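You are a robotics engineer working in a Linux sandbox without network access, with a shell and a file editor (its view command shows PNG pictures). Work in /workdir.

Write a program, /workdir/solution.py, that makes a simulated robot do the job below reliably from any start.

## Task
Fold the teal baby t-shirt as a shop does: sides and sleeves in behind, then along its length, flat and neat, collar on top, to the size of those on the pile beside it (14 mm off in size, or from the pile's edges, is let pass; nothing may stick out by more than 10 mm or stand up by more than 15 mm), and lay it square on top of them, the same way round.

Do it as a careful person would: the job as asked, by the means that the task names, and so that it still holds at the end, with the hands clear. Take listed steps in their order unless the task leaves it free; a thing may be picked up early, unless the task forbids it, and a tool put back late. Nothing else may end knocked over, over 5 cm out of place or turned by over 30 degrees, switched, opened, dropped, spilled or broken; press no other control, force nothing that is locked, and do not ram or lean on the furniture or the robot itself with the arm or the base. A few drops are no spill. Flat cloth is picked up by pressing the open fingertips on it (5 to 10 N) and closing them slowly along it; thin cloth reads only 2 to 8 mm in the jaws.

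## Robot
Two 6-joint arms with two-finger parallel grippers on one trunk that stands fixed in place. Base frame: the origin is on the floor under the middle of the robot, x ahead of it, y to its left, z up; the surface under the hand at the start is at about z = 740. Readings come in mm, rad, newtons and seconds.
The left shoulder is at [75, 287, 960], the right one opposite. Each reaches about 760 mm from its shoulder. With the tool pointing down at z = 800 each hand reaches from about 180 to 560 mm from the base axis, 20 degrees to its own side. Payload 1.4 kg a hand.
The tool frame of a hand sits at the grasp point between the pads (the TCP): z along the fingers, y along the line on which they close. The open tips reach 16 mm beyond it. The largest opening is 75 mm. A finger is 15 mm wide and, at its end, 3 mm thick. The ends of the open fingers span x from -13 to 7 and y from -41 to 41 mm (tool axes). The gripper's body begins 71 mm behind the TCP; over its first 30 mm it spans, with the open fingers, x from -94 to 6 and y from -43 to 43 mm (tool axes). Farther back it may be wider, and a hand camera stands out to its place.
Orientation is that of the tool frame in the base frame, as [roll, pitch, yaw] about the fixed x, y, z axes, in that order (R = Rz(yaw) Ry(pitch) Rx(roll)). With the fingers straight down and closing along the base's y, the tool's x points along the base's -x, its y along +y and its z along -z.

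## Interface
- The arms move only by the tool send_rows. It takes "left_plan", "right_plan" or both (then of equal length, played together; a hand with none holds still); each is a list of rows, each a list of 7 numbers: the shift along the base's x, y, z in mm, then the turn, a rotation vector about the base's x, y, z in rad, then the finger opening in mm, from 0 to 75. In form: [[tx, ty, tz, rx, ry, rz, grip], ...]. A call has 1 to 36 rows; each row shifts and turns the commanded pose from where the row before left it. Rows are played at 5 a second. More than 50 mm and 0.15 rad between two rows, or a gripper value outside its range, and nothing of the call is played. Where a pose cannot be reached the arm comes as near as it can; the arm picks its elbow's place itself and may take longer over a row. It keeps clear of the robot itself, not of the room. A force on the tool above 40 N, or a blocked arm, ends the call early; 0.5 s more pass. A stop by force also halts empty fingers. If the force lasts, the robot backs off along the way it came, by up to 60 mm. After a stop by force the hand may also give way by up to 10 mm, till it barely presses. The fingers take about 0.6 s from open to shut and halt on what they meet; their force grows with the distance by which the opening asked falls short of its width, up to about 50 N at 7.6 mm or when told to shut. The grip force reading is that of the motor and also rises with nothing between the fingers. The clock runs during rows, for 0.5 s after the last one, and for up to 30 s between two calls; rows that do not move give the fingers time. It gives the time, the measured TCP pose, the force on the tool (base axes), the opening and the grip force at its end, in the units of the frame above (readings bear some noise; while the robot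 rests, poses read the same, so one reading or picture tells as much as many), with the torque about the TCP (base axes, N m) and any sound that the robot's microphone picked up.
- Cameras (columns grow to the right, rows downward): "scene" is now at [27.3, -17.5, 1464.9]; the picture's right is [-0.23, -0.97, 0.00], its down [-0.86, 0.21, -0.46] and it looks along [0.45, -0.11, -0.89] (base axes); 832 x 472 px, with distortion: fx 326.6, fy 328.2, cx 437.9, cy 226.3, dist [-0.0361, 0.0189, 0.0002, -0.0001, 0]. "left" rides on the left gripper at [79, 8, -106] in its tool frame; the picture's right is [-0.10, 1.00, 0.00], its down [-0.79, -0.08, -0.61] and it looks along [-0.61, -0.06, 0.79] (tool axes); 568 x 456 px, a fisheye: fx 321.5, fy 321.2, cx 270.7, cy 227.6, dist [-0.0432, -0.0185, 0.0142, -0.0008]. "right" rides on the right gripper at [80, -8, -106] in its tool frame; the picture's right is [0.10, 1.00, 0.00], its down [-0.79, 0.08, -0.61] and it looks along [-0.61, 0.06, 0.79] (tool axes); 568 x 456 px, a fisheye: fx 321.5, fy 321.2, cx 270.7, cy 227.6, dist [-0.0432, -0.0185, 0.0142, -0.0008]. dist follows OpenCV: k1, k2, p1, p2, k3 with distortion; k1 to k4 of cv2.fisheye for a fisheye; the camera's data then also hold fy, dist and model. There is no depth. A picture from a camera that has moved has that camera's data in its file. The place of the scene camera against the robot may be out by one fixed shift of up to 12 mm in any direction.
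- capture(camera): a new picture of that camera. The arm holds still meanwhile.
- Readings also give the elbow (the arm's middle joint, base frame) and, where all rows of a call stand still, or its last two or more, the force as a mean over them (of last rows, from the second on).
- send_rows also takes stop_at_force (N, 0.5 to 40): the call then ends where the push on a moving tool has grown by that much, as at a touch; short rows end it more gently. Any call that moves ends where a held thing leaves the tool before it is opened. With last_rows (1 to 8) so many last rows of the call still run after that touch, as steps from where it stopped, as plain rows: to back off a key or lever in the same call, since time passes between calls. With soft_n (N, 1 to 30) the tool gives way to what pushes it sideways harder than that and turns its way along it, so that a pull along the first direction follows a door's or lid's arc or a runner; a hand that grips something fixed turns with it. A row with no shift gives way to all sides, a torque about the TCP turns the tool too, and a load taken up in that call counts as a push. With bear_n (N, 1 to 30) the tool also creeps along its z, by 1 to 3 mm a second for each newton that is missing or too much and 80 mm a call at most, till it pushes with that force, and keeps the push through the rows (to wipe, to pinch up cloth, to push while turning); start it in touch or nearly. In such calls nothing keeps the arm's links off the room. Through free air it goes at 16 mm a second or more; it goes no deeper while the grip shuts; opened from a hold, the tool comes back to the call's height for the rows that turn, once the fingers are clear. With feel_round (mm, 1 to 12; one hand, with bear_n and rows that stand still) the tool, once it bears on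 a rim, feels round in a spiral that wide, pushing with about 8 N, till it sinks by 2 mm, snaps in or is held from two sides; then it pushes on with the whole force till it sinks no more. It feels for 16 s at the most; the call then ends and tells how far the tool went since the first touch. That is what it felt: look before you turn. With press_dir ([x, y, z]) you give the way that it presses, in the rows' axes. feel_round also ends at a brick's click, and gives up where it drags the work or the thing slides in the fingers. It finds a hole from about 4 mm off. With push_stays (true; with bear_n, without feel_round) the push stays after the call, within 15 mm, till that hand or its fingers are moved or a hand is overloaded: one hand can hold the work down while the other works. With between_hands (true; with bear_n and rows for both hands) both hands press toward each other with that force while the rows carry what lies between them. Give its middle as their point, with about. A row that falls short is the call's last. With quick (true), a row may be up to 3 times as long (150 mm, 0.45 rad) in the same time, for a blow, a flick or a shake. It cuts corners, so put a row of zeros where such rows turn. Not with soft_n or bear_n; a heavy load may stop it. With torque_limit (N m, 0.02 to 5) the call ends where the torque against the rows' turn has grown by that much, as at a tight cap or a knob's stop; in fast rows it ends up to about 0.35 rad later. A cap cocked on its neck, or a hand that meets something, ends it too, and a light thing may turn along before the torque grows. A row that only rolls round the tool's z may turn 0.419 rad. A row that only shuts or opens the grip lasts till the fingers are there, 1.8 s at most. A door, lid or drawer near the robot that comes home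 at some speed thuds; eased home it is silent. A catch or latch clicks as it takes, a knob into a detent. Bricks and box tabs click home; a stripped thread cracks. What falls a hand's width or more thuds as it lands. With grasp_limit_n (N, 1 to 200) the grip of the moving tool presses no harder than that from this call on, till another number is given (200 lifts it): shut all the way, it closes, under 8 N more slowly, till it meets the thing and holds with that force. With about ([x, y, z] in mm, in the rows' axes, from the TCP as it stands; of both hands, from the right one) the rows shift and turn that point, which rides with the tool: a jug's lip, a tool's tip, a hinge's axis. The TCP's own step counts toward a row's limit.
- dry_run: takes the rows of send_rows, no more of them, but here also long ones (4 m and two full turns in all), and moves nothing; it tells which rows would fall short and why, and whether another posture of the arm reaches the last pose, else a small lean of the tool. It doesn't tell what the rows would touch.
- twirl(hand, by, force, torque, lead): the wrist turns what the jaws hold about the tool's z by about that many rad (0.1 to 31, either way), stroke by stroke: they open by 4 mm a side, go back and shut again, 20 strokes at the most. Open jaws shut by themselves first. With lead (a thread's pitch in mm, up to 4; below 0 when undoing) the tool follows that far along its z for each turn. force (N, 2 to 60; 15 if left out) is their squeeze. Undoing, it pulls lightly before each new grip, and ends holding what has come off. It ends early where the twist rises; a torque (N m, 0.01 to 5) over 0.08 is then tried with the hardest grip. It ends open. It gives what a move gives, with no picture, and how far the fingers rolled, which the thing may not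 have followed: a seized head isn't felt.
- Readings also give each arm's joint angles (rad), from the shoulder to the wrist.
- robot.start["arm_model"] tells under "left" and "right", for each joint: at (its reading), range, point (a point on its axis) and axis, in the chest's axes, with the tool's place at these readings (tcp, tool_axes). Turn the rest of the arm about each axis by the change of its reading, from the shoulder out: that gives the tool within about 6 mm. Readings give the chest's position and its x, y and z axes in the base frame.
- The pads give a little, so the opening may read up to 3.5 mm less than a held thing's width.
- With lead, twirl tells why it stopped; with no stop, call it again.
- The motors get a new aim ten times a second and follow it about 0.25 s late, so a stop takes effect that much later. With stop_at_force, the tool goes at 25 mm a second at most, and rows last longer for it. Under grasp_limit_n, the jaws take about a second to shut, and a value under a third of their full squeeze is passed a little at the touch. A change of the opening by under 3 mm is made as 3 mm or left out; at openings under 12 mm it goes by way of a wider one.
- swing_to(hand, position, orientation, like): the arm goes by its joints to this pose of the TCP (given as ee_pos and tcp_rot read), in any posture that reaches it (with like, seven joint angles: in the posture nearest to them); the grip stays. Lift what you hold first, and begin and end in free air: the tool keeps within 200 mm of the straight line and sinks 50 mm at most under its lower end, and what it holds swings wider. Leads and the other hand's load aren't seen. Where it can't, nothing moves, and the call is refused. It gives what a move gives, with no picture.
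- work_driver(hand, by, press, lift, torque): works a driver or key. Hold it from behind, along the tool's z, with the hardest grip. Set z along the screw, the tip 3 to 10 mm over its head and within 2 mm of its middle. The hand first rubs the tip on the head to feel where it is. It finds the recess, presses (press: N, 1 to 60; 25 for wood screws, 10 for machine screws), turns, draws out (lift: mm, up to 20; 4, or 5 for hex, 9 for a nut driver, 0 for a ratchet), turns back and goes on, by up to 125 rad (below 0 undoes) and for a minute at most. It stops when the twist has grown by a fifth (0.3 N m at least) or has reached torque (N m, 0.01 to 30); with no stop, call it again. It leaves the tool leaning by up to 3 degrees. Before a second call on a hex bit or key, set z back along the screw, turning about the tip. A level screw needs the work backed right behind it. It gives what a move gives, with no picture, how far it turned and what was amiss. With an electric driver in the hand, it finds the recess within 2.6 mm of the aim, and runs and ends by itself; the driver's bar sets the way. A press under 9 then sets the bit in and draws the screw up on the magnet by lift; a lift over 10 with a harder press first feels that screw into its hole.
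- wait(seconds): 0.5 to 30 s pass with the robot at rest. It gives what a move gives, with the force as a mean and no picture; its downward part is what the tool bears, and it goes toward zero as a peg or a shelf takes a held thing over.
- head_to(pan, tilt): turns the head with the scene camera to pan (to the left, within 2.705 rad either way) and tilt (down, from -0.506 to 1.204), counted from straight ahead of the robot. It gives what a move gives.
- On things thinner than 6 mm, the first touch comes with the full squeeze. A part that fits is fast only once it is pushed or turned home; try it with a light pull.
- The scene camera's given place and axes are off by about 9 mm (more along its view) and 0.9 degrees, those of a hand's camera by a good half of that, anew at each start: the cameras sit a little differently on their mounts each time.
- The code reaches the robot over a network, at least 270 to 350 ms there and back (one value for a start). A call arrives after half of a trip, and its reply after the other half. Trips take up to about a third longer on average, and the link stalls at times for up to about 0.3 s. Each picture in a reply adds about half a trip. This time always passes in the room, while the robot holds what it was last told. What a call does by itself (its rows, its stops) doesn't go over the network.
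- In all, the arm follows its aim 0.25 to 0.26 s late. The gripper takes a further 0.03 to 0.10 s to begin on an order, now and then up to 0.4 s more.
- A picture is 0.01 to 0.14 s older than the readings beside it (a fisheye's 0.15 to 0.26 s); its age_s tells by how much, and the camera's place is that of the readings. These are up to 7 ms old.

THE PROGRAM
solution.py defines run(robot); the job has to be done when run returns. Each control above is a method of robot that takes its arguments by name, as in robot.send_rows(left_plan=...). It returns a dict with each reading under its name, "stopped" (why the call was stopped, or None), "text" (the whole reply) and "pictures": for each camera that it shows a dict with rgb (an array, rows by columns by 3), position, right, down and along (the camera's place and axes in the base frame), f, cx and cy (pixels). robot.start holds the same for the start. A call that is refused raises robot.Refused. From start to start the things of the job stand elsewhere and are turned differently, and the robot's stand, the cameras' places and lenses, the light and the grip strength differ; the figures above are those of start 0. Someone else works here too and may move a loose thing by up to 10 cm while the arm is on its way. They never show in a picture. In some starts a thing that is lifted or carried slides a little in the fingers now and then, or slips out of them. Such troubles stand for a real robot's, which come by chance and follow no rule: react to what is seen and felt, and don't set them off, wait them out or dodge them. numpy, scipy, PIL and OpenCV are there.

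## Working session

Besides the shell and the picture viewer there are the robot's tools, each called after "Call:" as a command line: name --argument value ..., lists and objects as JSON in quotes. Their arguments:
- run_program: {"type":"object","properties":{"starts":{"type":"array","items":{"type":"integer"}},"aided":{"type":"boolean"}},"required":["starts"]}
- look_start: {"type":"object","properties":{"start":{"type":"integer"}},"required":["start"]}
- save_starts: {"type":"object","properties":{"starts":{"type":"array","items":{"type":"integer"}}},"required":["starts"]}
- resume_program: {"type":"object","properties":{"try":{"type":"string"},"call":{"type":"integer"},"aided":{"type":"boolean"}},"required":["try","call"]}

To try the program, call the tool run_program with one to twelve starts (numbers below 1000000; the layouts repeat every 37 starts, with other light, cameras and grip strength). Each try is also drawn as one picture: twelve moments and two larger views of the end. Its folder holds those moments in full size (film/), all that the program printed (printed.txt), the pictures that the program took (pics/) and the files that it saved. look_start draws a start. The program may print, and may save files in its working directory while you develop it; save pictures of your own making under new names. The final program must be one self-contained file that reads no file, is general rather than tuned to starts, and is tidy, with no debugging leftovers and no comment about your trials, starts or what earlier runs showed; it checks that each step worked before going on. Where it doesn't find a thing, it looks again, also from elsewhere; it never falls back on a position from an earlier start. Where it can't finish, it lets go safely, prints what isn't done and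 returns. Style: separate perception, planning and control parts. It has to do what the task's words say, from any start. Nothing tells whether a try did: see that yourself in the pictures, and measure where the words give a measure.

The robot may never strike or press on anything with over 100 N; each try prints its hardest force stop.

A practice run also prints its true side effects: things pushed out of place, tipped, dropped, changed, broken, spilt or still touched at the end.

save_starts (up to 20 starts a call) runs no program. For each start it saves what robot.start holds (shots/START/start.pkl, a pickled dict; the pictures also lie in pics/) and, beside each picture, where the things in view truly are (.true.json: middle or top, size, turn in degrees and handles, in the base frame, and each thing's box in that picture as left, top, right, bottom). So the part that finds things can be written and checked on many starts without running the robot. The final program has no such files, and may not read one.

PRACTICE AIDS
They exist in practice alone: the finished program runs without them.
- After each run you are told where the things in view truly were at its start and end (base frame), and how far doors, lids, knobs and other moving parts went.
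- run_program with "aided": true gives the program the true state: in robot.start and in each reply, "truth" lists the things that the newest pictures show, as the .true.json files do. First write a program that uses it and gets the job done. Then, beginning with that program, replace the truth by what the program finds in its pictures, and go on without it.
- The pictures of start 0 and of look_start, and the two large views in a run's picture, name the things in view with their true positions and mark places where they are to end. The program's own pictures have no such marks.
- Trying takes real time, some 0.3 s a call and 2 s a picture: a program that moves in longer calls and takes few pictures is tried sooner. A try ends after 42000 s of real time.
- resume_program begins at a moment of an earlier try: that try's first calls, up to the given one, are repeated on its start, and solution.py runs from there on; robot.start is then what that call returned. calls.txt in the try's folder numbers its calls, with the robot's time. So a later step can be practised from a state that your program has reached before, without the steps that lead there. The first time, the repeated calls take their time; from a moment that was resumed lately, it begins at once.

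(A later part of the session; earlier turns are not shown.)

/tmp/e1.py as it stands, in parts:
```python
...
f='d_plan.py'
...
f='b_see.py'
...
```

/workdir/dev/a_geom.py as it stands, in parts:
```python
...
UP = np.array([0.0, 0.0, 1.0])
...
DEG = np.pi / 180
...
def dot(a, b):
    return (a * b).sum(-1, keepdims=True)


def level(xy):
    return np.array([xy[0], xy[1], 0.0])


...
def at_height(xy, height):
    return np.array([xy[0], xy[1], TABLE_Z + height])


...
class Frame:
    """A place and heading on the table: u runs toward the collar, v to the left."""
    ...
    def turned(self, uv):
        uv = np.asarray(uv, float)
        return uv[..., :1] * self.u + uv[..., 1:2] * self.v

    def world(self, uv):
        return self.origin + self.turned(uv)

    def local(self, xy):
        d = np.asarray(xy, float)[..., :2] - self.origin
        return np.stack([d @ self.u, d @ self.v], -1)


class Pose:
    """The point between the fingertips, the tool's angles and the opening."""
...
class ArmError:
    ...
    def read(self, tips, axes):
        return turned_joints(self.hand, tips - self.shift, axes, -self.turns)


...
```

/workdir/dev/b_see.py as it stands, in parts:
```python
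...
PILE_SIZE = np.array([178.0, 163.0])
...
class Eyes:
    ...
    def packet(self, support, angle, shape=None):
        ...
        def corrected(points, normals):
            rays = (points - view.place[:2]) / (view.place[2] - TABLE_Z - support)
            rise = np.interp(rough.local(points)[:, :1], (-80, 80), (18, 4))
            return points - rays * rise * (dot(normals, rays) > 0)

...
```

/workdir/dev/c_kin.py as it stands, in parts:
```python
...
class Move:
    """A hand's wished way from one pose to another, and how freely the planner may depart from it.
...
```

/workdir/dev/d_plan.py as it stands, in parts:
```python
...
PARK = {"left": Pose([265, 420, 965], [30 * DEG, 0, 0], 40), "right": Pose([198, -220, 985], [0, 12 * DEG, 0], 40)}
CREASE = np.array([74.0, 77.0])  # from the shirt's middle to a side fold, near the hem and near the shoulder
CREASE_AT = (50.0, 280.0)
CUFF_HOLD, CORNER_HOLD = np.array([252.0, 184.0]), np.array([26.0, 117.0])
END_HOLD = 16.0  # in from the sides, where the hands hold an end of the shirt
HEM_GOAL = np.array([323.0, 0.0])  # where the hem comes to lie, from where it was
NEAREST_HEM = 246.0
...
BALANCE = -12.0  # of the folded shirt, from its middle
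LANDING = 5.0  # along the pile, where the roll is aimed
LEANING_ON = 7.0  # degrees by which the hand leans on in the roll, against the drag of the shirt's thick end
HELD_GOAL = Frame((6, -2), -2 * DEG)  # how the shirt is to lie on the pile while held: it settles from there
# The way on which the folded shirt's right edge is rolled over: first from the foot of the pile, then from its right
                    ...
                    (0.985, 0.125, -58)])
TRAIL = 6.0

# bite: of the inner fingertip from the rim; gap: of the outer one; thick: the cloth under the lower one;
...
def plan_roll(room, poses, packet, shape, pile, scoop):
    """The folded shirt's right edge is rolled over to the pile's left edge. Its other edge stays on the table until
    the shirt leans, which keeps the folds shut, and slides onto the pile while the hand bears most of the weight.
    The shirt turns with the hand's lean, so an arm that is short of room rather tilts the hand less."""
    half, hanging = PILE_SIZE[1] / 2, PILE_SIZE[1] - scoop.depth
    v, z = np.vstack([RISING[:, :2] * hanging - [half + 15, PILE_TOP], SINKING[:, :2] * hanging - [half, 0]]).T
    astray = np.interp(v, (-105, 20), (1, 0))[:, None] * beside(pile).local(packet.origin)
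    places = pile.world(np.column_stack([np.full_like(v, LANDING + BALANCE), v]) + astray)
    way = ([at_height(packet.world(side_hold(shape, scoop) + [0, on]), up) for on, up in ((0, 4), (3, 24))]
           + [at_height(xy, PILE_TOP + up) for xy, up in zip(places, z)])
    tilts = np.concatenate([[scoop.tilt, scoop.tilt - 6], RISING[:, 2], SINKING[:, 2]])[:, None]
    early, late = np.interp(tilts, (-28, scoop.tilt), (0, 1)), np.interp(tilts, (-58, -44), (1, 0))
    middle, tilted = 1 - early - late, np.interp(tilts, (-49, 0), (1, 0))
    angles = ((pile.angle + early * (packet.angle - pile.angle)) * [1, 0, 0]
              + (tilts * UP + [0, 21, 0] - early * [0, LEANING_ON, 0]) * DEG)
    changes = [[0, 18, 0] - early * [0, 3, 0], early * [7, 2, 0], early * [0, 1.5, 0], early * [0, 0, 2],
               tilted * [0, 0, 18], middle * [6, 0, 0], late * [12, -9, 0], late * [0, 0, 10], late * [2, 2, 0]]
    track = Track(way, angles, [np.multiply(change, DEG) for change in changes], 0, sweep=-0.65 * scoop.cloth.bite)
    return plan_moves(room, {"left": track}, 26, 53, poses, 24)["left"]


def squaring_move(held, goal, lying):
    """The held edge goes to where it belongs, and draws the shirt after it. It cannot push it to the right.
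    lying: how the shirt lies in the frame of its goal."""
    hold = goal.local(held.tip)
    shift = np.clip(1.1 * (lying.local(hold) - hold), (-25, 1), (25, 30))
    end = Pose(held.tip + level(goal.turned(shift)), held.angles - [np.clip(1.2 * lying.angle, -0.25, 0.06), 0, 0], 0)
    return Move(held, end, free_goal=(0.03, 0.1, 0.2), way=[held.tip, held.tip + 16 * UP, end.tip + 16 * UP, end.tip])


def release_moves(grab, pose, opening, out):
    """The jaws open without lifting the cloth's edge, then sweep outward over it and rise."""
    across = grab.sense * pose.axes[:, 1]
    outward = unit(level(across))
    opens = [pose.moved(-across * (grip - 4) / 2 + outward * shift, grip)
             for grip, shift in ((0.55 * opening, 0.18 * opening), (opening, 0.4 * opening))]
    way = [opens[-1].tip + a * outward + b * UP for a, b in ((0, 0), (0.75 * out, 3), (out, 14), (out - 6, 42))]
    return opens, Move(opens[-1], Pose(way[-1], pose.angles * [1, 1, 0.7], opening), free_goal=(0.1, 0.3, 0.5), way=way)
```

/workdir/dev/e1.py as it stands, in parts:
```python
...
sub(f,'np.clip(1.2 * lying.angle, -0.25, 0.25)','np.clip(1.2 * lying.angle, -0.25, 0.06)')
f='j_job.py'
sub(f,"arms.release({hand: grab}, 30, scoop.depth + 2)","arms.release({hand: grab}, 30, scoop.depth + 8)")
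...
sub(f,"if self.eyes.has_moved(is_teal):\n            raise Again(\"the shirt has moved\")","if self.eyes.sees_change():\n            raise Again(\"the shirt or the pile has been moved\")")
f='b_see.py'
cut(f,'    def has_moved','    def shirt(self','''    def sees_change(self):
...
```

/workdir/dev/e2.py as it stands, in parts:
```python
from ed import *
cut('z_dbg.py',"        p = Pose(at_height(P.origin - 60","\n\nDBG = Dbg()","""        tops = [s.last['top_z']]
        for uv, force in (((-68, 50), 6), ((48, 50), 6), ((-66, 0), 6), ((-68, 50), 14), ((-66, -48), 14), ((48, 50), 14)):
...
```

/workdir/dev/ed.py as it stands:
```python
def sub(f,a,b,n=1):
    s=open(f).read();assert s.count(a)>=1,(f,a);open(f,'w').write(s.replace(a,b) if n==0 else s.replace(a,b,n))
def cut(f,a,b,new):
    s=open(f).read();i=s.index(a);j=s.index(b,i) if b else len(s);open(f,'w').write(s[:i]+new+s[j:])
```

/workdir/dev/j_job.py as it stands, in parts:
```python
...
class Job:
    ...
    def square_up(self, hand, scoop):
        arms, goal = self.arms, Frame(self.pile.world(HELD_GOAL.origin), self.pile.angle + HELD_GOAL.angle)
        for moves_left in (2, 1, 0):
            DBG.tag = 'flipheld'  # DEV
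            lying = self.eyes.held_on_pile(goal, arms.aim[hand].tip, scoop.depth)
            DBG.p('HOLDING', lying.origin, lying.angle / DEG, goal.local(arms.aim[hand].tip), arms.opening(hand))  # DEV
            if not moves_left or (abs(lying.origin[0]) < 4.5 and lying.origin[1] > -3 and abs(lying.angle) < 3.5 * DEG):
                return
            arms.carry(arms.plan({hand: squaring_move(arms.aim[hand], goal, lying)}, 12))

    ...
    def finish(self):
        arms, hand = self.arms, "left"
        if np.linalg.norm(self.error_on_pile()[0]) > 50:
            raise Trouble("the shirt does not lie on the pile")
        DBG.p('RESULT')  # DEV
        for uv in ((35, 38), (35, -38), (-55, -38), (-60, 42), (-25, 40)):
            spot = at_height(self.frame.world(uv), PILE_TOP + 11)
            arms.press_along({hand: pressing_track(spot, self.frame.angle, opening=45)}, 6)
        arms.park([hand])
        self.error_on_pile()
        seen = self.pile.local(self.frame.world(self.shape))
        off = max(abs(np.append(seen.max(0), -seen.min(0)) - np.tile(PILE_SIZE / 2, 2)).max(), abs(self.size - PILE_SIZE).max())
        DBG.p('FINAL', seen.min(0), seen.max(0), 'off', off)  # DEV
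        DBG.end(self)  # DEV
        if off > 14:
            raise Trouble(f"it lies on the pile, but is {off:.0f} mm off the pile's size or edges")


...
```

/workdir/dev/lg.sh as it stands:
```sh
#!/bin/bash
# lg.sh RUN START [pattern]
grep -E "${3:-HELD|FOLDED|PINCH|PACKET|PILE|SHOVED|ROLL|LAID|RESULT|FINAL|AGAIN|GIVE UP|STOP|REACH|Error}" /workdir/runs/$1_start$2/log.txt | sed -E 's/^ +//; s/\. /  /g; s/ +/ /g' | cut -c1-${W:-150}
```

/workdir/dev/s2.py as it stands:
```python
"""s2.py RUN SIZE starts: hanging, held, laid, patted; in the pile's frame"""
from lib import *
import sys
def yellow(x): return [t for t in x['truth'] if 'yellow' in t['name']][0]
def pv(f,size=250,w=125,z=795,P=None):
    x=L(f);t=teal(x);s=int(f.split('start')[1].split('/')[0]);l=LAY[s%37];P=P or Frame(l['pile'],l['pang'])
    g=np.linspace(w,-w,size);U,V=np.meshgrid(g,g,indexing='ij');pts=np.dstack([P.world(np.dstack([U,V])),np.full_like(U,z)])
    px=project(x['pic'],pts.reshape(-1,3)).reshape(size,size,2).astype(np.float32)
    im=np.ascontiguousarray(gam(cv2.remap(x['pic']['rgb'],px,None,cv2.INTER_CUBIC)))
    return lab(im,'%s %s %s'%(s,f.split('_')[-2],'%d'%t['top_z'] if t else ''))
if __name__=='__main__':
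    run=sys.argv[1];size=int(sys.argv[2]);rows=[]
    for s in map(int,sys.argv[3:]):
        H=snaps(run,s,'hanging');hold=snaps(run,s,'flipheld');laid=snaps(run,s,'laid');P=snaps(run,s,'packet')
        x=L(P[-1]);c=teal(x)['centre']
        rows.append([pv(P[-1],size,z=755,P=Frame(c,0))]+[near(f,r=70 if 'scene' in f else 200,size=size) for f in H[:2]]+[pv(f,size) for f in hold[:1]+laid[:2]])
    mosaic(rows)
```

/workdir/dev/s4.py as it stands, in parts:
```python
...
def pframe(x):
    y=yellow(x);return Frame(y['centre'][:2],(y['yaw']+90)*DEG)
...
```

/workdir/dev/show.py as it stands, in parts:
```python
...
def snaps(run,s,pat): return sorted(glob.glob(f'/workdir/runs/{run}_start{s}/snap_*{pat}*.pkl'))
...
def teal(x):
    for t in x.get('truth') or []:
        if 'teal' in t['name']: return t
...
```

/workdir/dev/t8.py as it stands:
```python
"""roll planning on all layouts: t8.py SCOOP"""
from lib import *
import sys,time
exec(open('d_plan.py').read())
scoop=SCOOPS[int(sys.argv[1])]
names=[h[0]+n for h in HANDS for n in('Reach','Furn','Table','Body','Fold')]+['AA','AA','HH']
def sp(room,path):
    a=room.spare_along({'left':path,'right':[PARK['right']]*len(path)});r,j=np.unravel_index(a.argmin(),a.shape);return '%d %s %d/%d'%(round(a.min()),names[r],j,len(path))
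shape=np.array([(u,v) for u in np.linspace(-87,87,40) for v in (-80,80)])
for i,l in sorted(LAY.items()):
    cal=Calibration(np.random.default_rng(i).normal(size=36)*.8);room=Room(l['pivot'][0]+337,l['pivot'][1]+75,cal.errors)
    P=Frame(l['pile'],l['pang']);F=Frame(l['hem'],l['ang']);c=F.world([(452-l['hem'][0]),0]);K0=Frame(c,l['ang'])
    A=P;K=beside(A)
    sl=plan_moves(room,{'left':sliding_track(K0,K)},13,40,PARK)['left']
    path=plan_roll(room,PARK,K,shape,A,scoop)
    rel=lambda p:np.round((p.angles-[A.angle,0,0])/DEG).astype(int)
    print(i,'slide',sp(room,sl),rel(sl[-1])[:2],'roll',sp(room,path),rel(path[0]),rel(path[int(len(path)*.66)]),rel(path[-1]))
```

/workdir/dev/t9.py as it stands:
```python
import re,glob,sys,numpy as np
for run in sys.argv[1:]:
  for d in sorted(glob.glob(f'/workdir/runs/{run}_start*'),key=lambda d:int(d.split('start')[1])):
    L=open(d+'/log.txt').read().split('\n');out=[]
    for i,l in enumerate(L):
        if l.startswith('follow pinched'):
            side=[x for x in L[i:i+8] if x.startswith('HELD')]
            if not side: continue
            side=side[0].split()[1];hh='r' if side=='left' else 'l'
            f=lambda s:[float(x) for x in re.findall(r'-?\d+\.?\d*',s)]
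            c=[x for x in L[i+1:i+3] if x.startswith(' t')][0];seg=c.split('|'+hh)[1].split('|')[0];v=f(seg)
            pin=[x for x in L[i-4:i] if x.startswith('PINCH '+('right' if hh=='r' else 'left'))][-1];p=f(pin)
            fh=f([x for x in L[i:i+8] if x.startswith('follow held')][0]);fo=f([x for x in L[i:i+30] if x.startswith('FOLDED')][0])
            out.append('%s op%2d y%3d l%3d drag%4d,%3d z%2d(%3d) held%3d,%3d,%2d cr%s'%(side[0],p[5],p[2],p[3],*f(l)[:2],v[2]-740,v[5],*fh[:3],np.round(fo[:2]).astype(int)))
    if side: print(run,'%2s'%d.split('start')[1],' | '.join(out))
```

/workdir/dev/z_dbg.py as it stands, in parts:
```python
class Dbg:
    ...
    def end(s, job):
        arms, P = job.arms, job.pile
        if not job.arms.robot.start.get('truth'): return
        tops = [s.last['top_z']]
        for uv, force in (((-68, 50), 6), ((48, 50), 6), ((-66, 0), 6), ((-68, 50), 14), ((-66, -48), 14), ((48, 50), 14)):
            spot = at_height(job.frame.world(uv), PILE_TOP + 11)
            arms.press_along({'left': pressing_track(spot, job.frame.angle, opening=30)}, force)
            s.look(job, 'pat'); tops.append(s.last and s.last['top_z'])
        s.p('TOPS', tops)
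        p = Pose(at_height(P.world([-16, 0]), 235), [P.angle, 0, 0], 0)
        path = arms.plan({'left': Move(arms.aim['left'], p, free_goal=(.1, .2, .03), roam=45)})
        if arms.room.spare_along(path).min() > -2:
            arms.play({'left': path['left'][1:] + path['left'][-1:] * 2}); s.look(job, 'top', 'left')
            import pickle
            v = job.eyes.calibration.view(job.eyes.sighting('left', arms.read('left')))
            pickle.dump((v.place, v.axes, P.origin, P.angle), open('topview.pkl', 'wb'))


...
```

View /workdir/dev/m.png

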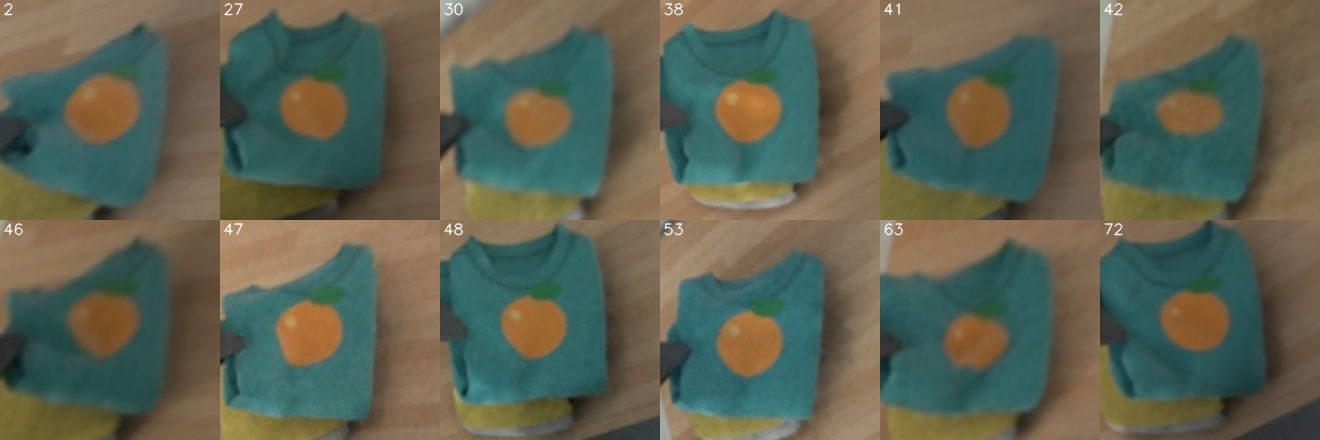

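```bash
cd /workdir/dev; export OMP_NUM_THREADS=1; cat > t22.py <<'E'
from s4 import *
import re
R=[]
for run in sys.argv[1:]:
  for d in sorted(glob.glob(f'/workdir/runs/{run}_start*')):
    if not os.path.isdir(d): continue
    s=int(d.split('start')[1]);log=open(d+'/log.txt').read()
    if 'HOLDING' not in log or (run=='033' and s in (2,30)): continue
    P=pframe(L(snaps(run,s,'pile')[0]));la=[f for f in snaps(run,s,'laid') if 'scene' in f]
    def off(f,k):
        t=teal(L(f));o=P.local(np.array(t['own_corners'])[:,:2])-P.local(t['neck'][:2]);return k*o[:2,1].mean(),abs(o[0,1]-o[1,1])
    ang=[np.array(x.split(),float) for x in re.findall(r'\[([^\]]*)\]',re.findall(r'^ROLL.*',log,re.M)[-1])]
    a,b,c=off(snaps(run,s,'hover')[-1],-1),off([f for f in snaps(run,s,'flipheld') if 'scene' in f][0],1),off(la[-1],1)
    R.append((int(run),s,ang[0][1],ang[0][2],ang[-1][2],a[0],b[0],c[0],a[1],c[1]))
R=np.array(R)
for r in R[np.argsort(R[:,4])]: print('%d %3d lean %3.0f tilts %2.0f %3.0f  off %3.0f %3.0f %3.0f  span %3.0f %3.0f'%tuple(r))
y=R[:,7];F={'1':1+0*y,'before':R[:,5],'lean':R[:,2],'t0':R[:,3]-25,'t1':R[:,4]+58}
A=np.stack(list(F.values()),1);c=np.linalg.lstsq(A,y,rcond=None)[0];r=y-A@c;se=np.sqrt(np.diag(np.linalg.inv(A.T@A))*(r@r)/(len(y)-len(c)))
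print(' '.join('%s %.2f(%.2f)'%z for z in zip(F,c,se)),'rms %.1f'%r.std())
E
python3 t22.py 033 034 035; ./lg.sh 035 43 "HELD|FOLDED|PINCH|PACKET|AGAIN|STOP" | cut -c1-110
```

```text
34  42 lean  22 tilts 30 -59  off   5  10   9  span  36  51
35  49 lean   9 tilts 25 -59  off  -8   4   4  span  47  88
33   5 lean  32 tilts 33 -58  off  -4  -1   2  span  56  73
33   0 lean  21 tilts 33 -58  off  -2   9   8  span  70  84
34   2 lean  33 tilts 22 -58  off   1   7   6  span  60  66
34  27 lean  -3 tilts 23 -58  off  -5   4   4  span  63  77
33   9 lean  40 tilts 31 -58  off  -3  -4  -4  span  61  79
33  14 lean  35 tilts 33 -58  off  -0   5   4  span  64  78
34  63 lean  14 tilts 23 -58  off   7  13  16  span  87 111
35  43 lean  33 tilts 25 -58  off  17  34  42  span 107 147
35  52 lean  34 tilts 25 -58  off  -1   3   2  span  44  66
35  83 lean  35 tilts 24 -58  off  -7  -4  -3  span  48  68
34  47 lean  14 tilts 30 -58  off  -8   3   2  span  68  88
33   8 lean  20 tilts 33 -58  off  -6   4   4  span  79  87
34  30 lean  28 tilts 23 -57  off -11  -7  -8  span  56  71
34  46 lean  40 tilts 29 -57  off   2   5   6  span  63  85
33  24 lean  29 tilts 33 -57  off  -7  -0  -1  span  53  71
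34  41 lean  20 tilts 29 -56  off -11  -5  -4  span  68  90
34  72 lean -15 tilts 22 -52  off  -5  -2  -2  span  55  63
34  53 lean  34 tilts 30 -49  off  -8   1   3  span  65  76
33  16 lean  37 tilts 32 -46  off -17  -6  -6  span  98 116
34  48 lean -16 tilts 28 -45  off  -4   3  -0  span  67  76
35  60 lean  15 tilts 25 -43  off   0   2   2  span  56  96
35  54 lean  15 tilts 24 -42  off  -7  -1  -2  span  71  85
35  59 lean   2 tilts 25 -41  off  11  19  20  span  86 107
35  55 lean   6 tilts 25 -40  off  -7   6   7  span  66 100
34  38 lean  -8 tilts 22 -40  off  -3   5   6  span  69  89
33  11 lean -15 tilts 30 -39  off  20  16  21  span 111 120
35 109 lean -15 tilts 24 -35  off   3  11  10  span  67  89
35  85 lean -14 tilts 24 -32  off   6  11  12  span  68  96
33   1 lean -10 tilts 31 -29  off  -9  -4  -4  span  58  69
35  90 lean  26 tilts 25 -27  off -16  -8 -10  span  71  95
35  75 lean -11 tilts 24 -19  off  -4   8   8  span  59  74
1 7.05(1.80) before 1.07(0.11) lean 0.02(0.06) t0 -0.10(0.24) t1 0.02(0.10) rms 4.6
PINCH left 0 2.8 yaw 19 lean -1 tilt 0 open 32.0 z 0.2
PINCH right 0 2.5 yaw 52 lean 10 tilt 0 open 36.0 z -0.0
HELD left wish [74 77.] excess [2.3 5.1] [2.5, 2.2]
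FOLDED left [71.3 76.8] max 78.8
PINCH right 0 1.5 yaw -6 lean 34 tilt 0 open 36.0 z 2.0
PINCH left 0 2.0 yaw -64 lean 20 tilt 0 open 36.0 z 2.4
HELD right wish [76.7 77.2] excess [ nan -5.6] [1.5, 2.0]
FOLDED right [84.8 84.2] max 89.3
PINCH left 0 1.5 yaw -101 lean 41 tilt 4 open 32.0 z 5.3
PINCH right 0 4.2 yaw 83 lean 20 tilt 4 open 32.0 z 4.3
PINCH left 1 1.8 yaw -101 lean 41 tilt 4 open 36.0 z 4.4
PINCH left 2 0.0 yaw -101 lean 41 tilt 4 open 40.0 z 4.9
AGAIN the fingers get no hold of the cloth
PINCH left 0 2.8 yaw -94 lean 30 tilt 4 open 32.0 z 4.4
PINCH right 0 3.5 yaw 119 lean 41 tilt 4 open 32.0 z 3.9
PACKET [454.7 21.5] -6.0 [190.1 159.2]
PACKET [454.7 21.6] -6.0 [190.1 159 ]
PINCH left 0 6.5 yaw 30 lean 33 tilt 25 open 56.0 z 2.9
```

```bash
cd /workdir/dev; export OMP_NUM_THREADS=1; cat > e3.py <<'E'
from ed import *
f='d_plan.py'
sub(f,'CREASE = np.array([74.0, 77.0])','CREASE = np.array([70.0, 74.0])')
sub(f,'END_HOLD = 16.0','END_HOLD = 15.0')
sub(f,'HEM_GOAL = np.array([323.0, 0.0])','HEM_GOAL = np.array([324.0, 3.5])')
sub(f,'LANDING = 5.0','LANDING = 6.5')
sub(f,'HELD_GOAL = Frame((6, -2), -2 * DEG)','HELD_GOAL = Frame((7, -2), -2 * DEG)')
sub(f,'PILE_SIZE[1] / 2, PILE_SIZE[1] - scoop.depth','PILE_SIZE[1] / 2, PILE_SIZE[1] + 1.5 - scoop.depth')
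sub(f,'tilted * [0, 0, 18], middle * [6, 0, 0], late * [12, -9, 0], late * [0, 0, 10], late * [2, 2, 0]]','tilted * [0, 0, 10], middle * [6, 0, 0], late * [12, -9, 0], late * [0, 0, 8], late * [2, 2.5, 0]]')
cut(f,'    shift = np.clip(1.1 * (lying','def release_moves','''    shift = np.clip(1.1 * (lying.local(hold) - hold), (-25, -2), (25, 30))
    end = Pose(held.tip + level(goal.turned(shift)), held.angles - [np.clip(1.2 * lying.angle, -0.25, 0.06), 0, 0], 0)
    lift = (12 + np.clip(shift[1], 0, 18)) * UP
    return Move(held, end, free_goal=(0.03, 0.1, 0.2), way=[held.tip, held.tip + lift, end.tip + lift, end.tip])


''')
sub(f,'TRAIL = 6.0','TRAIL = 6.0\nPATS = (35, 38), (35, -38), (-55, -38), (-25, 40), (-56, 42), (-67, 46)')
f='j_job.py'
sub(f,'for uv in ((35, 38), (35, -38), (-55, -38), (-60, 42), (-25, 40)):','for uv in PATS:')
sub(f,'opening=45)','opening=40)')
sub(f,'(abs(lying.origin[0]) < 4.5 and lying.origin[1] > -3 and abs(lying.angle) < 3.5 * DEG)','(abs(lying.origin[0]) < 5 and lying.origin[1] > -3.5 and lying.angle > -4 * DEG)')
f='b_see.py'
sub(f,'return points - rays * rise * (dot(normals, rays) > 0)','return points - rays * np.where(dot(normals, rays) > 0, rise, -3)')
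cut('z_dbg.py',"        tops = [s.last","        p = Pose(at_height(P.world([-16","")
sub('z_dbg.py',"P.world([-16, 0]), 235","P.world([-40, 0]), 235")
E
python3 e3.py; python3 t8.py 0 | cut -c1-120 | sed -E 's/slide.*roll//; s/ +/ /g' | grep -v "21 -58" | paste - - ; python3 t9.py 035 | tail -14 | cut -c1-150
```

```text
1 8 lReach 13/20 [ 0 -9 24] [ -1 -5 -22] [ -8 1 -21]	2 8 lReach 16/20 [-2 34 25] [ 0 46 -46] [ 0 46 -58]
4 6 lBody 19/20 [-2 12 24] [ 0 19 -44] [ 1 17 -55]	5 12 lReach 19/20 [ 0 20 25] [ 0 28 -46] [ 0 28 -58]
6 23 lTable 0/20 [-8 30 24] [ 0 42 -46] [ 0 42 -58]	7 25 rFurn 0/20 [ 0 18 25] [ 0 26 -43] [ 3 25 -53]
8 27 lTable 0/20 [ 0 15 25] [ 0 22 -45] [ 0 22 -57]	9 19 lFurn 0/20 [-3 34 25] [ 0 46 -46] [ 0 46 -58]
11 8 lBody 0/20 [ -1 -13 24] [ 0 -10 -27] [ -5 -5 -28]	12 8 lBody 18/20 [ 0 10 25] [ 0 16 -46] [ 0 16 -58]
14 23 lTable 0/20 [-2 29 25] [ 0 39 -46] [ 0 39 -58]	15 17 lTable 0/20 [-1 36 25] [ 0 48 -46] [ 0 48 -58]
16 13 lReach 19/20 [ 0 36 25] [ 0 48 -35] [ -4 51 -40]	17 7 lBody 19/20 [-3 12 24] [ -1 20 -47] [ -7 21 -60]
18 10 lBody 0/20 [ 2 7 25] [ 0 12 -35] [ 2 12 -41]	19 11 lBody 1/20 [ 0 17 25] [ 0 24 -44] [ 1 24 -56]
20 26 lTable 0/20 [ 0 19 25] [ 0 27 -46] [ 0 27 -58]	22 15 lBody 0/20 [ 1 1 25] [ 0 6 -34] [ -1 8 -39]
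23 25 lTable 0/20 [ 0 22 25] [ 0 31 -42] [ 1 31 -52]	24 16 lReach 19/20 [ 0 18 25] [ 0 26 -43] [ 2 25 -53]
25 25 lTable 0/20 [-2 23 25] [ 0 33 -46] [ 0 33 -58]	27 8 lBody 19/20 [ 0 -1 25] [ 0 3 -46] [ -1 3 -58]
29 27 lTable 0/20 [ 0 15 25] [ 0 22 -45] [ 0 22 -57]	30 13 lReach 19/20 [ 0 27 25] [ 1 36 -42] [ 6 35 -52]
32 14 lBody 19/20 [-1 21 25] [ 0 30 -46] [ 0 30 -58]	33 26 lTable 0/20 [-1 20 25] [ 0 29 -46] [ 0 29 -58]
34 23 lTable 0/20 [-1 27 25] [ 0 36 -46] [ 0 36 -58]	35 6 lBody 0/20 [ -1 -15 23] [ 0 -12 -29] [ -2 -9 -31]
035 43 l op36 y 52 l 10 drag  -6,  6 z20(  1) held -2, -4, 1 cr[71 77] | r op36 y-64 l 20 drag  -5,-15 z23(  3) held  0, 27,-7 cr[85 84]
035 49 l op31 y 32 l 14 drag  -6,  8 z19(  0) held  2,  2, 0 cr[74 78] | r op25 y  0 l 14 drag  -2,-11 z20(  0) held  0,  1, 0 cr[76 76]
035 52 l op27 y 10 l  5 drag  -4,  2 z19(  0) held -1,  0, 0 cr[73 78] | r op35 y-52 l 12 drag  -5, -3 z20(  0) held  0,  1, 0 cr[73 77]
035 54 l op29 y 11 l  6 drag  -5,  7 z19(  0) held  0, -1, 0 cr[78 76] | r op35 y-72 l -7 drag  -5, -2 z17( -1) held  2,  1, 0 cr[73 75]
035 55 l op34 y 55 l  4 drag  -4, -3 z18( -1) held  0,  4, 0 cr[71 80] | r op35 y-44 l 23 drag  -6,-17 z19(  0) held -1,  6,-1 cr[77 74]
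035 59 l op34 y 56 l  9 drag  -5, -1 z21(  1) held  0,  2, 0 cr[73 73] | r op35 y-59 l 22 drag  -6, -6 z16( -3) held -2,  7,-2 cr[78 85]
035 60 l op26 y  4 l 40 drag  -1, 12 z10( -9) held -1, -3, 0 cr[75 73] | r op29 y-25 l 17 drag  -2, -9 z21(  1) held  1,  0, 0 cr[75 83]
035 75 l op35 y 46 l  7 drag  -5,  2 z19(  0) held -4, -4, 1 cr[73 78] | r op37 y-58 l  4 drag  -4, -6 z18(  0) held -2,  5,-1 cr[77 72]
035 83 l op28 y 24 l -2 drag  -6,  2 z20(  0) held  0,  3, 0 cr[76 76] | r op34 y-47 l 15 drag  -2,-14 z20(  1) held  2,  4,-1 cr[74 78]
035 85 l op35 y 55 l 23 drag  -8, 11 z21(  1) held -3, -7, 1 cr[72 75] | r op35 y-63 l  3 drag  -6, -7 z18( -1) held  0,  3,-1 cr[77 77]
035 90 l op34 y 45 l 20 drag  -5,  7 z17( -2) held -1, -4, 1 cr[74 75] | r op26 y  9 l 13 drag  -2, -9 z21(  1) held  0,  5,-1 cr[76 83]
035 109 l op30 y 25 l  1 drag  -3,  6 z20(  0) held  1,  0, 0 cr[75 76] | r op35 y-52 l  8 drag  -4, -8 z19(  0) held  0,  2, 0 cr[74 72]
```

```bash
cd /workdir/dev; ls -lt | head -30; wc -l a_geom.py b_see.py c_kin.py d_plan.py e_ctl.py z_dbg.py j_job.py; cat mk.sh all.sh
```

```text
total 28788
-rw-r--r-- 1 agent agent     3476 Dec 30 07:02 z_dbg.py
-rw-r--r-- 1 agent agent    19128 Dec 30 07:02 b_see.py
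-rw-r--r-- 1 agent agent    14197 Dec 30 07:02 j_job.py
-rw-r--r-- 1 agent agent    13477 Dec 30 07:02 d_plan.py
-rw-r--r-- 1 agent agent     1819 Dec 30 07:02 e3.py
-rw-r--r-- 1 agent agent     1279 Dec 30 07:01 t22.py
-rw-r--r-- 1 agent agent   566694 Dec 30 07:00 m.png
-rw-r--r-- 1 agent agent     2230 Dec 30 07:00 t21.py
-rw-r--r-- 1 agent agent     1860 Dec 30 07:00 t20.py
-rw-r--r-- 1 agent agent     1132 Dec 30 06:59 t19.py
-rw-r--r-- 1 agent agent     1148 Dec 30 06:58 s12.py
-rw-r--r-- 1 agent agent  1685304 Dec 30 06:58 m2.png
-rw-r--r-- 1 agent agent      422 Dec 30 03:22 t18.py
-rw-r--r-- 1 agent agent     1042 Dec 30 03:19 e2.py
-rw-r--r-- 1 agent agent     4007 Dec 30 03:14 e1.py
drwxr-xr-x 2 agent agent     4096 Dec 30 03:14 old10
-rw-r--r-- 1 agent agent      564 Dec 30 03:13 t17.py
-rw-r--r-- 1 agent agent      760 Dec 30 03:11 s11.py
-rw-r--r-- 1 agent agent     1434 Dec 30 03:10 t16.py
-rw-r--r-- 1 agent agent     1726 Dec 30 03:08 t15.py
-rw-r--r-- 1 agent agent      927 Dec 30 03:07 t14.py
-rw-r--r-- 1 agent agent      259 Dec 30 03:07 s10.py
-rw-r--r-- 1 agent agent      744 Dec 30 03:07 t13.py
-rwxr-xr-x 1 agent agent      458 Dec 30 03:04 r1.sh
-rw-r--r-- 1 agent agent     1104 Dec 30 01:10 t8.py
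-rw-r--r-- 1 agent agent     7746 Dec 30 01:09 fake.py
-rw-r--r-- 1 agent agent      854 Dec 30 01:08 z_var.py
-rw-r--r-- 1 agent agent     5981 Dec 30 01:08 a_geom.py
-rw-r--r-- 1 agent agent     8179 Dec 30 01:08 e_ctl.py
  177 a_geom.py
  376 b_see.py
  184 c_kin.py
  229 d_plan.py
  151 e_ctl.py
   54 z_dbg.py
  284 j_job.py
 1455 total
#!/bin/bash
cd /workdir/dev; cat "$@" > ../solution.py; python3 -m py_compile ../solution.py && echo built; date
#!/bin/bash
cd /workdir/dev
(python3 fake.py $(seq 0 2 36) > /tmp/fa.txt 2>&1 &  python3 fake.py $(seq 1 2 35) > /tmp/fb.txt 2>&1; wait)
cat /tmp/fa.txt /tmp/fb.txt | grep -v "^The shirt is" | awk '/worst/{ if (substr($7,2)+0<1) printf "%s %s%s%s; ",$1,$7,$8,$9; next} {print}'; echo
for i in $(seq 0 36); do grep -h SPARE /tmp/fk/$i/log.txt | awk -v i=$i '$2<-1{printf "%s:%s %s %s %s; ",i,$2,$3,$4,$5}'; done; echo
for i in $(seq 0 36); do echo -n "$i:"; grep -hE "SLID|SHORT [1-9]|Error" /tmp/fk/$i/log.txt | tr -d '\n' | sed -E 's/SLID//g; s/\.[0-9 ]//g; s/  */ /g'; echo -n " "; done
```

```bash
cd /workdir/dev; cat j_job.py
```

```text
# ----------------------------------------------------------------------------------------------------- the job

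class Job:
    """frame: where the shirt lies. shape: its outline in that frame when it was last seen whole."""

    def __init__(self, robot):
        self.arms, self.eyes = Arms(robot), Eyes(robot)
        self.frame, self.shape = Frame((0, 0), 0), SHIRT
        self.crease = CREASE.copy()
        self.pile = self.size = None
        self.scoops = list(SCOOPS)

    def steps(self):
        return [("finding the shirt", self.survey),
                ("making room for the hands", self.make_room),
                ("folding in the left side", lambda: self.fold_side("left")),
                ("folding in the right side", lambda: self.fold_side("right")),
                ("folding the shirt along its length", self.fold_length),
                ("laying the shirt face up on the pile", self.lay_on_pile),
                ("patting the shirt flat and square", self.finish)]

    def attempt(self, step):
        for tries_left in (2, 1, 0):
            try:
                return step()
            except Again as reason:
                DBG.p('AGAIN', reason)  # DEV
                if not tries_left:
                    raise Trouble(reason) from reason
                self.arms.back_off()

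    # Looking

    def locate(self, height=4):
        """Finds the shirt as it was last left, wherever it now lies."""
        DBG.tag = 'locate'  # DEV
        patch = self.eyes.shirt(height)
        fit = place_shape(self.shape, patch, self.frame.angle)
        DBG.p('locate', self.frame.local(fit.frame.origin), fit.frame.angle / DEG, round(100 * fit.share))  # DEV
        if fit.share < 0.6:
            raise Trouble("the shirt does not lie as it should")
        self.frame, self.shape = fit.frame, fit.frame.local(patch.outline)
        return patch

    def follow(self, height, unchanged, guess=None, reach=25):
        """Follows the shirt by that part of its rim which has kept its shape, while the arms hide some of it."""
        patch, guess = self.eyes.shirt(height), guess or self.frame
        fit = match(self.shape, patch.rim(unchanged(*guess.local(patch.points).T)), guess, reach, 0.14)
        DBG.p('follow', DBG.tag, self.frame.local(fit.frame.origin), (fit.frame.angle - self.frame.angle) / DEG, round(100 * fit.share))  # DEV
        self.frame = fit.frame if fit.share > 0.6 else guess
        return patch

    def survey(self):
        """Finds the shirt and the table, and from the hands' pictures of the shirt where the hands really are."""
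        arms, eyes = self.arms, self.eyes
        arms.park()
        DBG.tag = 'start'  # DEV
        frame, edges = eyes.flat_shirt()
        arms.room = Room(*edges, arms.room.errors, 30)
        sightings = [eyes.sighting("scene")]
        DBG.tag = 'cal'  # DEV
        for hand in HANDS:
            for lookout in LOOKOUTS:
                path = plan_lookout(arms.room, hand, arms.aim, frame, lookout)
                if path and arms.play({hand: path[1:] + path[-1:] * 2}):
                    sightings.append(eyes.sighting(hand, arms.read(hand)))
            arms.park([hand])
        calibration, share = calibrate(sightings, frame)
        DBG.p('CALIBRATED', len(sightings), round(100 * share), *[e.turns / DEG for e in calibration.errors.values()])  # DEV
        if share < 0.85 or min(sum(s.camera == hand for s in sightings) for hand in HANDS) < 3:
            raise Again("the pictures of the shirt do not agree")
        eyes.calibration = calibration
        DBG.tag = 'start'  # DEV
        self.frame, edges = eyes.flat_shirt()
        arms.room = Room(*edges, calibration.errors)
        DBG.p('room', edges, self.frame.origin, self.frame.angle / DEG)  # DEV

    # Taking hold

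    def take(self, grabs, attempts=3):
        """Each hand pinches, deeper each time, until its jaws read enough cloth."""
        arms, empty = self.arms, grabs
        arms.hover({h: grab.closing()[0] for h, grab in grabs.items()}, 26)
        DBG.tag = 'hover'  # DEV
        if self.eyes.sees_change():
            raise Again("the shirt or the pile has been moved")
        for attempt in range(attempts):
            arms.pinch(empty)
            DBG.pinched(self, empty, attempt)  # DEV
            empty = {h: grab for h, grab in empty.items()
                     if not grab.cloth.holds * (1 - 0.15 * attempt) <= arms.opening(h) < 20}
            if not empty:
                return
            for grab in empty.values():
                grab.bite_deeper()
            arms.move({h: grab.letting_go(arms.aim[h]) for h, grab in empty.items()})
        raise NoHold("the fingers get no hold of the cloth")

    # Folding

    def fold_side(self, side):
        arms, k = self.arms, SIDE[side]
        self.locate()

        def other_side(u, v):
            return k * v < 45

        loose, holds = self.crease + [5, 8], side_holds(side, self.shape)
        if not holds:
            return
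        paths = arms.plan(side_moves(side, self.frame, holds, loose), 28, 45)
        grabs = {h: Grab(self.frame.world(uv), -k * self.frame.v, paths[h][0].angles, self.frame.world(self.shape), SINGLE)
                 for h, uv in holds.items()}
        self.take(grabs)
        DBG.tag = 'pinched'  # DEV
        self.follow(4, other_side)
        arms.carry(arms.plan(side_moves(side, self.frame, holds, loose, arms.aim), 24))
        DBG.tag = 'held'  # DEV
        before = self.frame
        excess = self.follow(4, other_side).crease(self.frame, side) - self.crease
        DBG.p('HELD', side, 'wish', self.crease, 'excess', excess, [arms.opening(h) for h in grabs])  # DEV
        arms.play(arms.plan(tightening_moves(side, before, self.frame, excess, {h: arms.aim[h] for h in holds}), 10))
        arms.release(grabs, 22, 22)
        DBG.tag = 'folded'  # DEV
        patch = self.follow(4, other_side)
        self.shape, crease = self.frame.local(patch.outline), patch.crease(self.frame, side)
        DBG.p('FOLDED', side, crease, 'max', (k * self.shape[:, 1]).max())  # DEV
        if (k * self.shape[:, 1]).max() > 110:
            raise Again("the side has not stayed folded")
        self.crease = np.clip(CREASE - np.nan_to_num(crease - CREASE), CREASE - 6, CREASE + 5)

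    def slide(self, spots, shift, support=0.0):
        """Fingertips press on the cloth at these spots and take it along."""
        arms = self.arms
        arms.press_along({h: pressing_track(at_height(self.frame.world(uv), support + 5), self.frame.angle, shift)
                          for h, uv in spots.items()}, 4)
        arms.park(spots)
        DBG.p('SLID', shift)  # DEV

    def make_room(self):
        """A hem close to the robot leaves the hands no room: the shirt is drawn away by its shoulders."""
        self.locate()
        too_near = min(NEAREST_HEM, self.arms.room.far - 395) - self.frame.world([[0, 70], [0, -70]])[:, 0].min()
        if too_near > 8:
            self.slide({h: (290, SIDE[h] * 85) for h in HANDS}, too_near * self.frame.u)

    def fold_length(self):
        """The hem is lifted, which draws the collar into reach, and laid over to it."""
        arms = self.arms
        patch = self.locate()
        frame = self.frame = match(STRIP, patch.rim(), self.frame, 20, 0.1).frame
        self.shape = frame.local(patch.outline)
        holds = hem_holds(self.shape)
        stances = arms.plan(hem_stances(frame, holds), hover=47)
        grabs = {h: Grab(frame.world(holds[h]), frame.u, stances[h][0].angles, frame.world(self.shape), HEM) for h in HANDS}
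        self.take(grabs)
        holds = {h: frame.local(grab.spot) for h, grab in grabs.items()}
        back = frame.world([HEM.bite, 0])[0] - 255
        tops = {h: at_height(frame.world(uv + [-back, 2 * SIDE[h]]), 124) for h, uv in holds.items()}
        arms.carry(arms.plan(end_lifts(frame, arms.aim, tops), 30))
        DBG.tag = 'drawn'  # DEV
        self.follow(4, lambda u, v: u > 200, Frame(frame.world([-back - 55, 0]), frame.angle), 50)
        goals = {h: HEM_GOAL + [-u, v + 4 * SIDE[h]] for h, (u, v) in holds.items()}
        run = HEM_GOAL[0] / 2 - HEM.bite
        arms.carry(arms.plan(end_lays(self.frame, arms.aim, goals, run, 0.9 * run, 15), 32, 20))
        arms.settle(HANDS)
        DBG.look(self, 'hemheld')  # DEV
        arms.release(grabs, 26, 22)
        self.check_packet()

    # Stacking

    def find_packet(self, support=0.0):
        DBG.tag = 'packet'  # DEV
        self.frame, self.shape = self.eyes.packet(support, self.frame.angle)
        self.size = np.ptp(self.shape, axis=0)
        DBG.p('PACKET', self.frame.origin, self.frame.angle / DEG, self.size)  # DEV

    def check_packet(self):
        self.find_packet()
        if abs(self.size - PILE_SIZE).max() > 35:
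            raise (Again if self.size[0] > 320 else Trouble)("the shirt has not come out at the size of the pile")

    def bring_alongside(self):
        """Slides the folded shirt until it lies square beside the pile."""
        arms, hand, goal = self.arms, "left", beside(self.pile)
        for slack in (1, 1.5, 2):
            DBG.p('ASTRAY', goal.local(self.frame.origin), (self.frame.angle - goal.angle) / DEG)  # DEV
            if (abs(goal.local(self.frame.origin)) < slack * np.array([4, 12])).all() \
                    and abs(goal.angle - self.frame.angle) < slack * 3 * DEG:
                return
            arms.press_along({hand: sliding_track(self.frame, goal)}, 4)
            arms.park([hand])
            DBG.tag = 'slid'  # DEV
            self.frame, self.shape = self.eyes.packet(0, goal.angle, self.shape)
        DBG.p('ASTRAY', goal.local(self.frame.origin), (self.frame.angle - goal.angle) / DEG)  # DEV
        if np.linalg.norm(goal.local(self.frame.origin)) > 30:
            raise Again("the folded shirt does not slide under the fingers")

    def lay_on_pile(self):
        arms, hand, scoop = self.arms, "left", self.scoops[0]
        DBG.tag = 'pile'  # DEV
        self.pile = self.eyes.pile()
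        DBG.p('PILE', self.pile.origin, self.pile.angle / DEG)  # DEV
        self.find_packet()
        self.bring_alongside()
        packet = self.frame
        path = plan_roll(arms.room, arms.aim, packet, self.shape, self.pile, scoop)
        DBG.spare(arms.room, {hand: path}); DBG.p('ROLL', len(path), *[np.round((path[k].angles - [self.pile.angle, 0, 0]) / DEG) for k in (0, len(path) // 2, int(.66 * len(path)), -1)], np.ptp(self.shape[abs(self.shape[:, 0] - BALANCE) < 30, 1]))  # DEV
        grab = Grab(packet.world(side_hold(self.shape, scoop)), packet.v, path[0].angles, packet.world(self.shape), scoop.cloth)
        try:
            self.take({hand: grab}, attempts=1)
            self.roll({hand: grab}, path)
        except NoHold:
            self.scoops = self.scoops[1:] or self.scoops
            raise
        self.square_up(hand, scoop)
        arms.release({hand: grab}, 30, scoop.depth + 8)

    def roll(self, grabs, path):
        """Lifts the held edge, and goes on over the pile only if no layer has dropped out of the jaws."""
        arms, (hand,), lifted = self.arms, grabs, int(0.3 * len(path))
        before = arms.opening(hand)
        arms.carry({hand: [arms.aim[hand]] + path[1:lifted + 1]})
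        DBG.p('LIFTED', before, arms.opening(hand))  # DEV
        if arms.opening(hand) < min(0.7 * before, 4.5):
            arms.move({hand: path[lifted:0:-1] + [path[0].moved(6 * UP)]})
            arms.release(grabs, 30, 30)
            raise NoHold("a layer of the shirt slips out of the fingers")
        arms.carry({hand: path[lifted:]})

    def square_up(self, hand, scoop):
        arms, goal = self.arms, Frame(self.pile.world(HELD_GOAL.origin), self.pile.angle + HELD_GOAL.angle)
        for moves_left in (2, 1, 0):
            DBG.tag = 'flipheld'  # DEV
            lying = self.eyes.held_on_pile(goal, arms.aim[hand].tip, scoop.depth)
            DBG.p('HOLDING', lying.origin, lying.angle / DEG, goal.local(arms.aim[hand].tip), arms.opening(hand))  # DEV
            if not moves_left or (abs(lying.origin[0]) < 5 and lying.origin[1] > -3.5 and lying.angle > -4 * DEG):
                return
            arms.carry(arms.plan({hand: squaring_move(arms.aim[hand], goal, lying)}, 12))

    def error_on_pile(self):
        """Where the shirt lies in the pile's frame, and how it is turned against it."""
        DBG.tag = 'laid'  # DEV
        self.frame, self.shape = self.eyes.packet(PILE_TOP, self.pile.angle)
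        self.size = np.ptp(self.shape, axis=0)
        DBG.p('LAID', self.pile.local(self.frame.origin), (self.frame.angle - self.pile.angle) / DEG, self.size)  # DEV
        return self.pile.local(self.frame.origin), self.frame.angle - self.pile.angle

    def finish(self):
        arms, hand = self.arms, "left"
        if np.linalg.norm(self.error_on_pile()[0]) > 50:
            raise Trouble("the shirt does not lie on the pile")
        DBG.p('RESULT')  # DEV
        for uv in PATS:
            spot = at_height(self.frame.world(uv), PILE_TOP + 11)
            arms.press_along({hand: pressing_track(spot, self.frame.angle, opening=40)}, 6)
        arms.park([hand])
        self.error_on_pile()
        seen = self.pile.local(self.frame.world(self.shape))
        off = max(abs(np.append(seen.max(0), -seen.min(0)) - np.tile(PILE_SIZE / 2, 2)).max(), abs(self.size - PILE_SIZE).max())
        DBG.p('FINAL', seen.min(0), seen.max(0), 'off', off)  # DEV
        DBG.end(self)  # DEV
        if off > 14:
            raise Trouble(f"it lies on the pile, but is {off:.0f} mm off the pile's size or edges")


def run(robot):
    DBG.begin(robot)  # DEV
    job = Job(robot)
    steps = job.steps()
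    for done, (_, step) in enumerate(steps):
        try:
            job.attempt(step)
        except (Trouble, robot.Refused) as reason:
            DBG.p('GIVE UP', reason)  # DEV
            job.arms.back_off()
            print(f"Not done: {', '.join(name for name, _ in steps[done:])} ({reason}).")
            return
        except Exception:  # DEV
            import traceback; DBG.p(traceback.format_exc()); print('crashed'); return  # DEV
    print("The shirt is folded and lies on the pile.")
```

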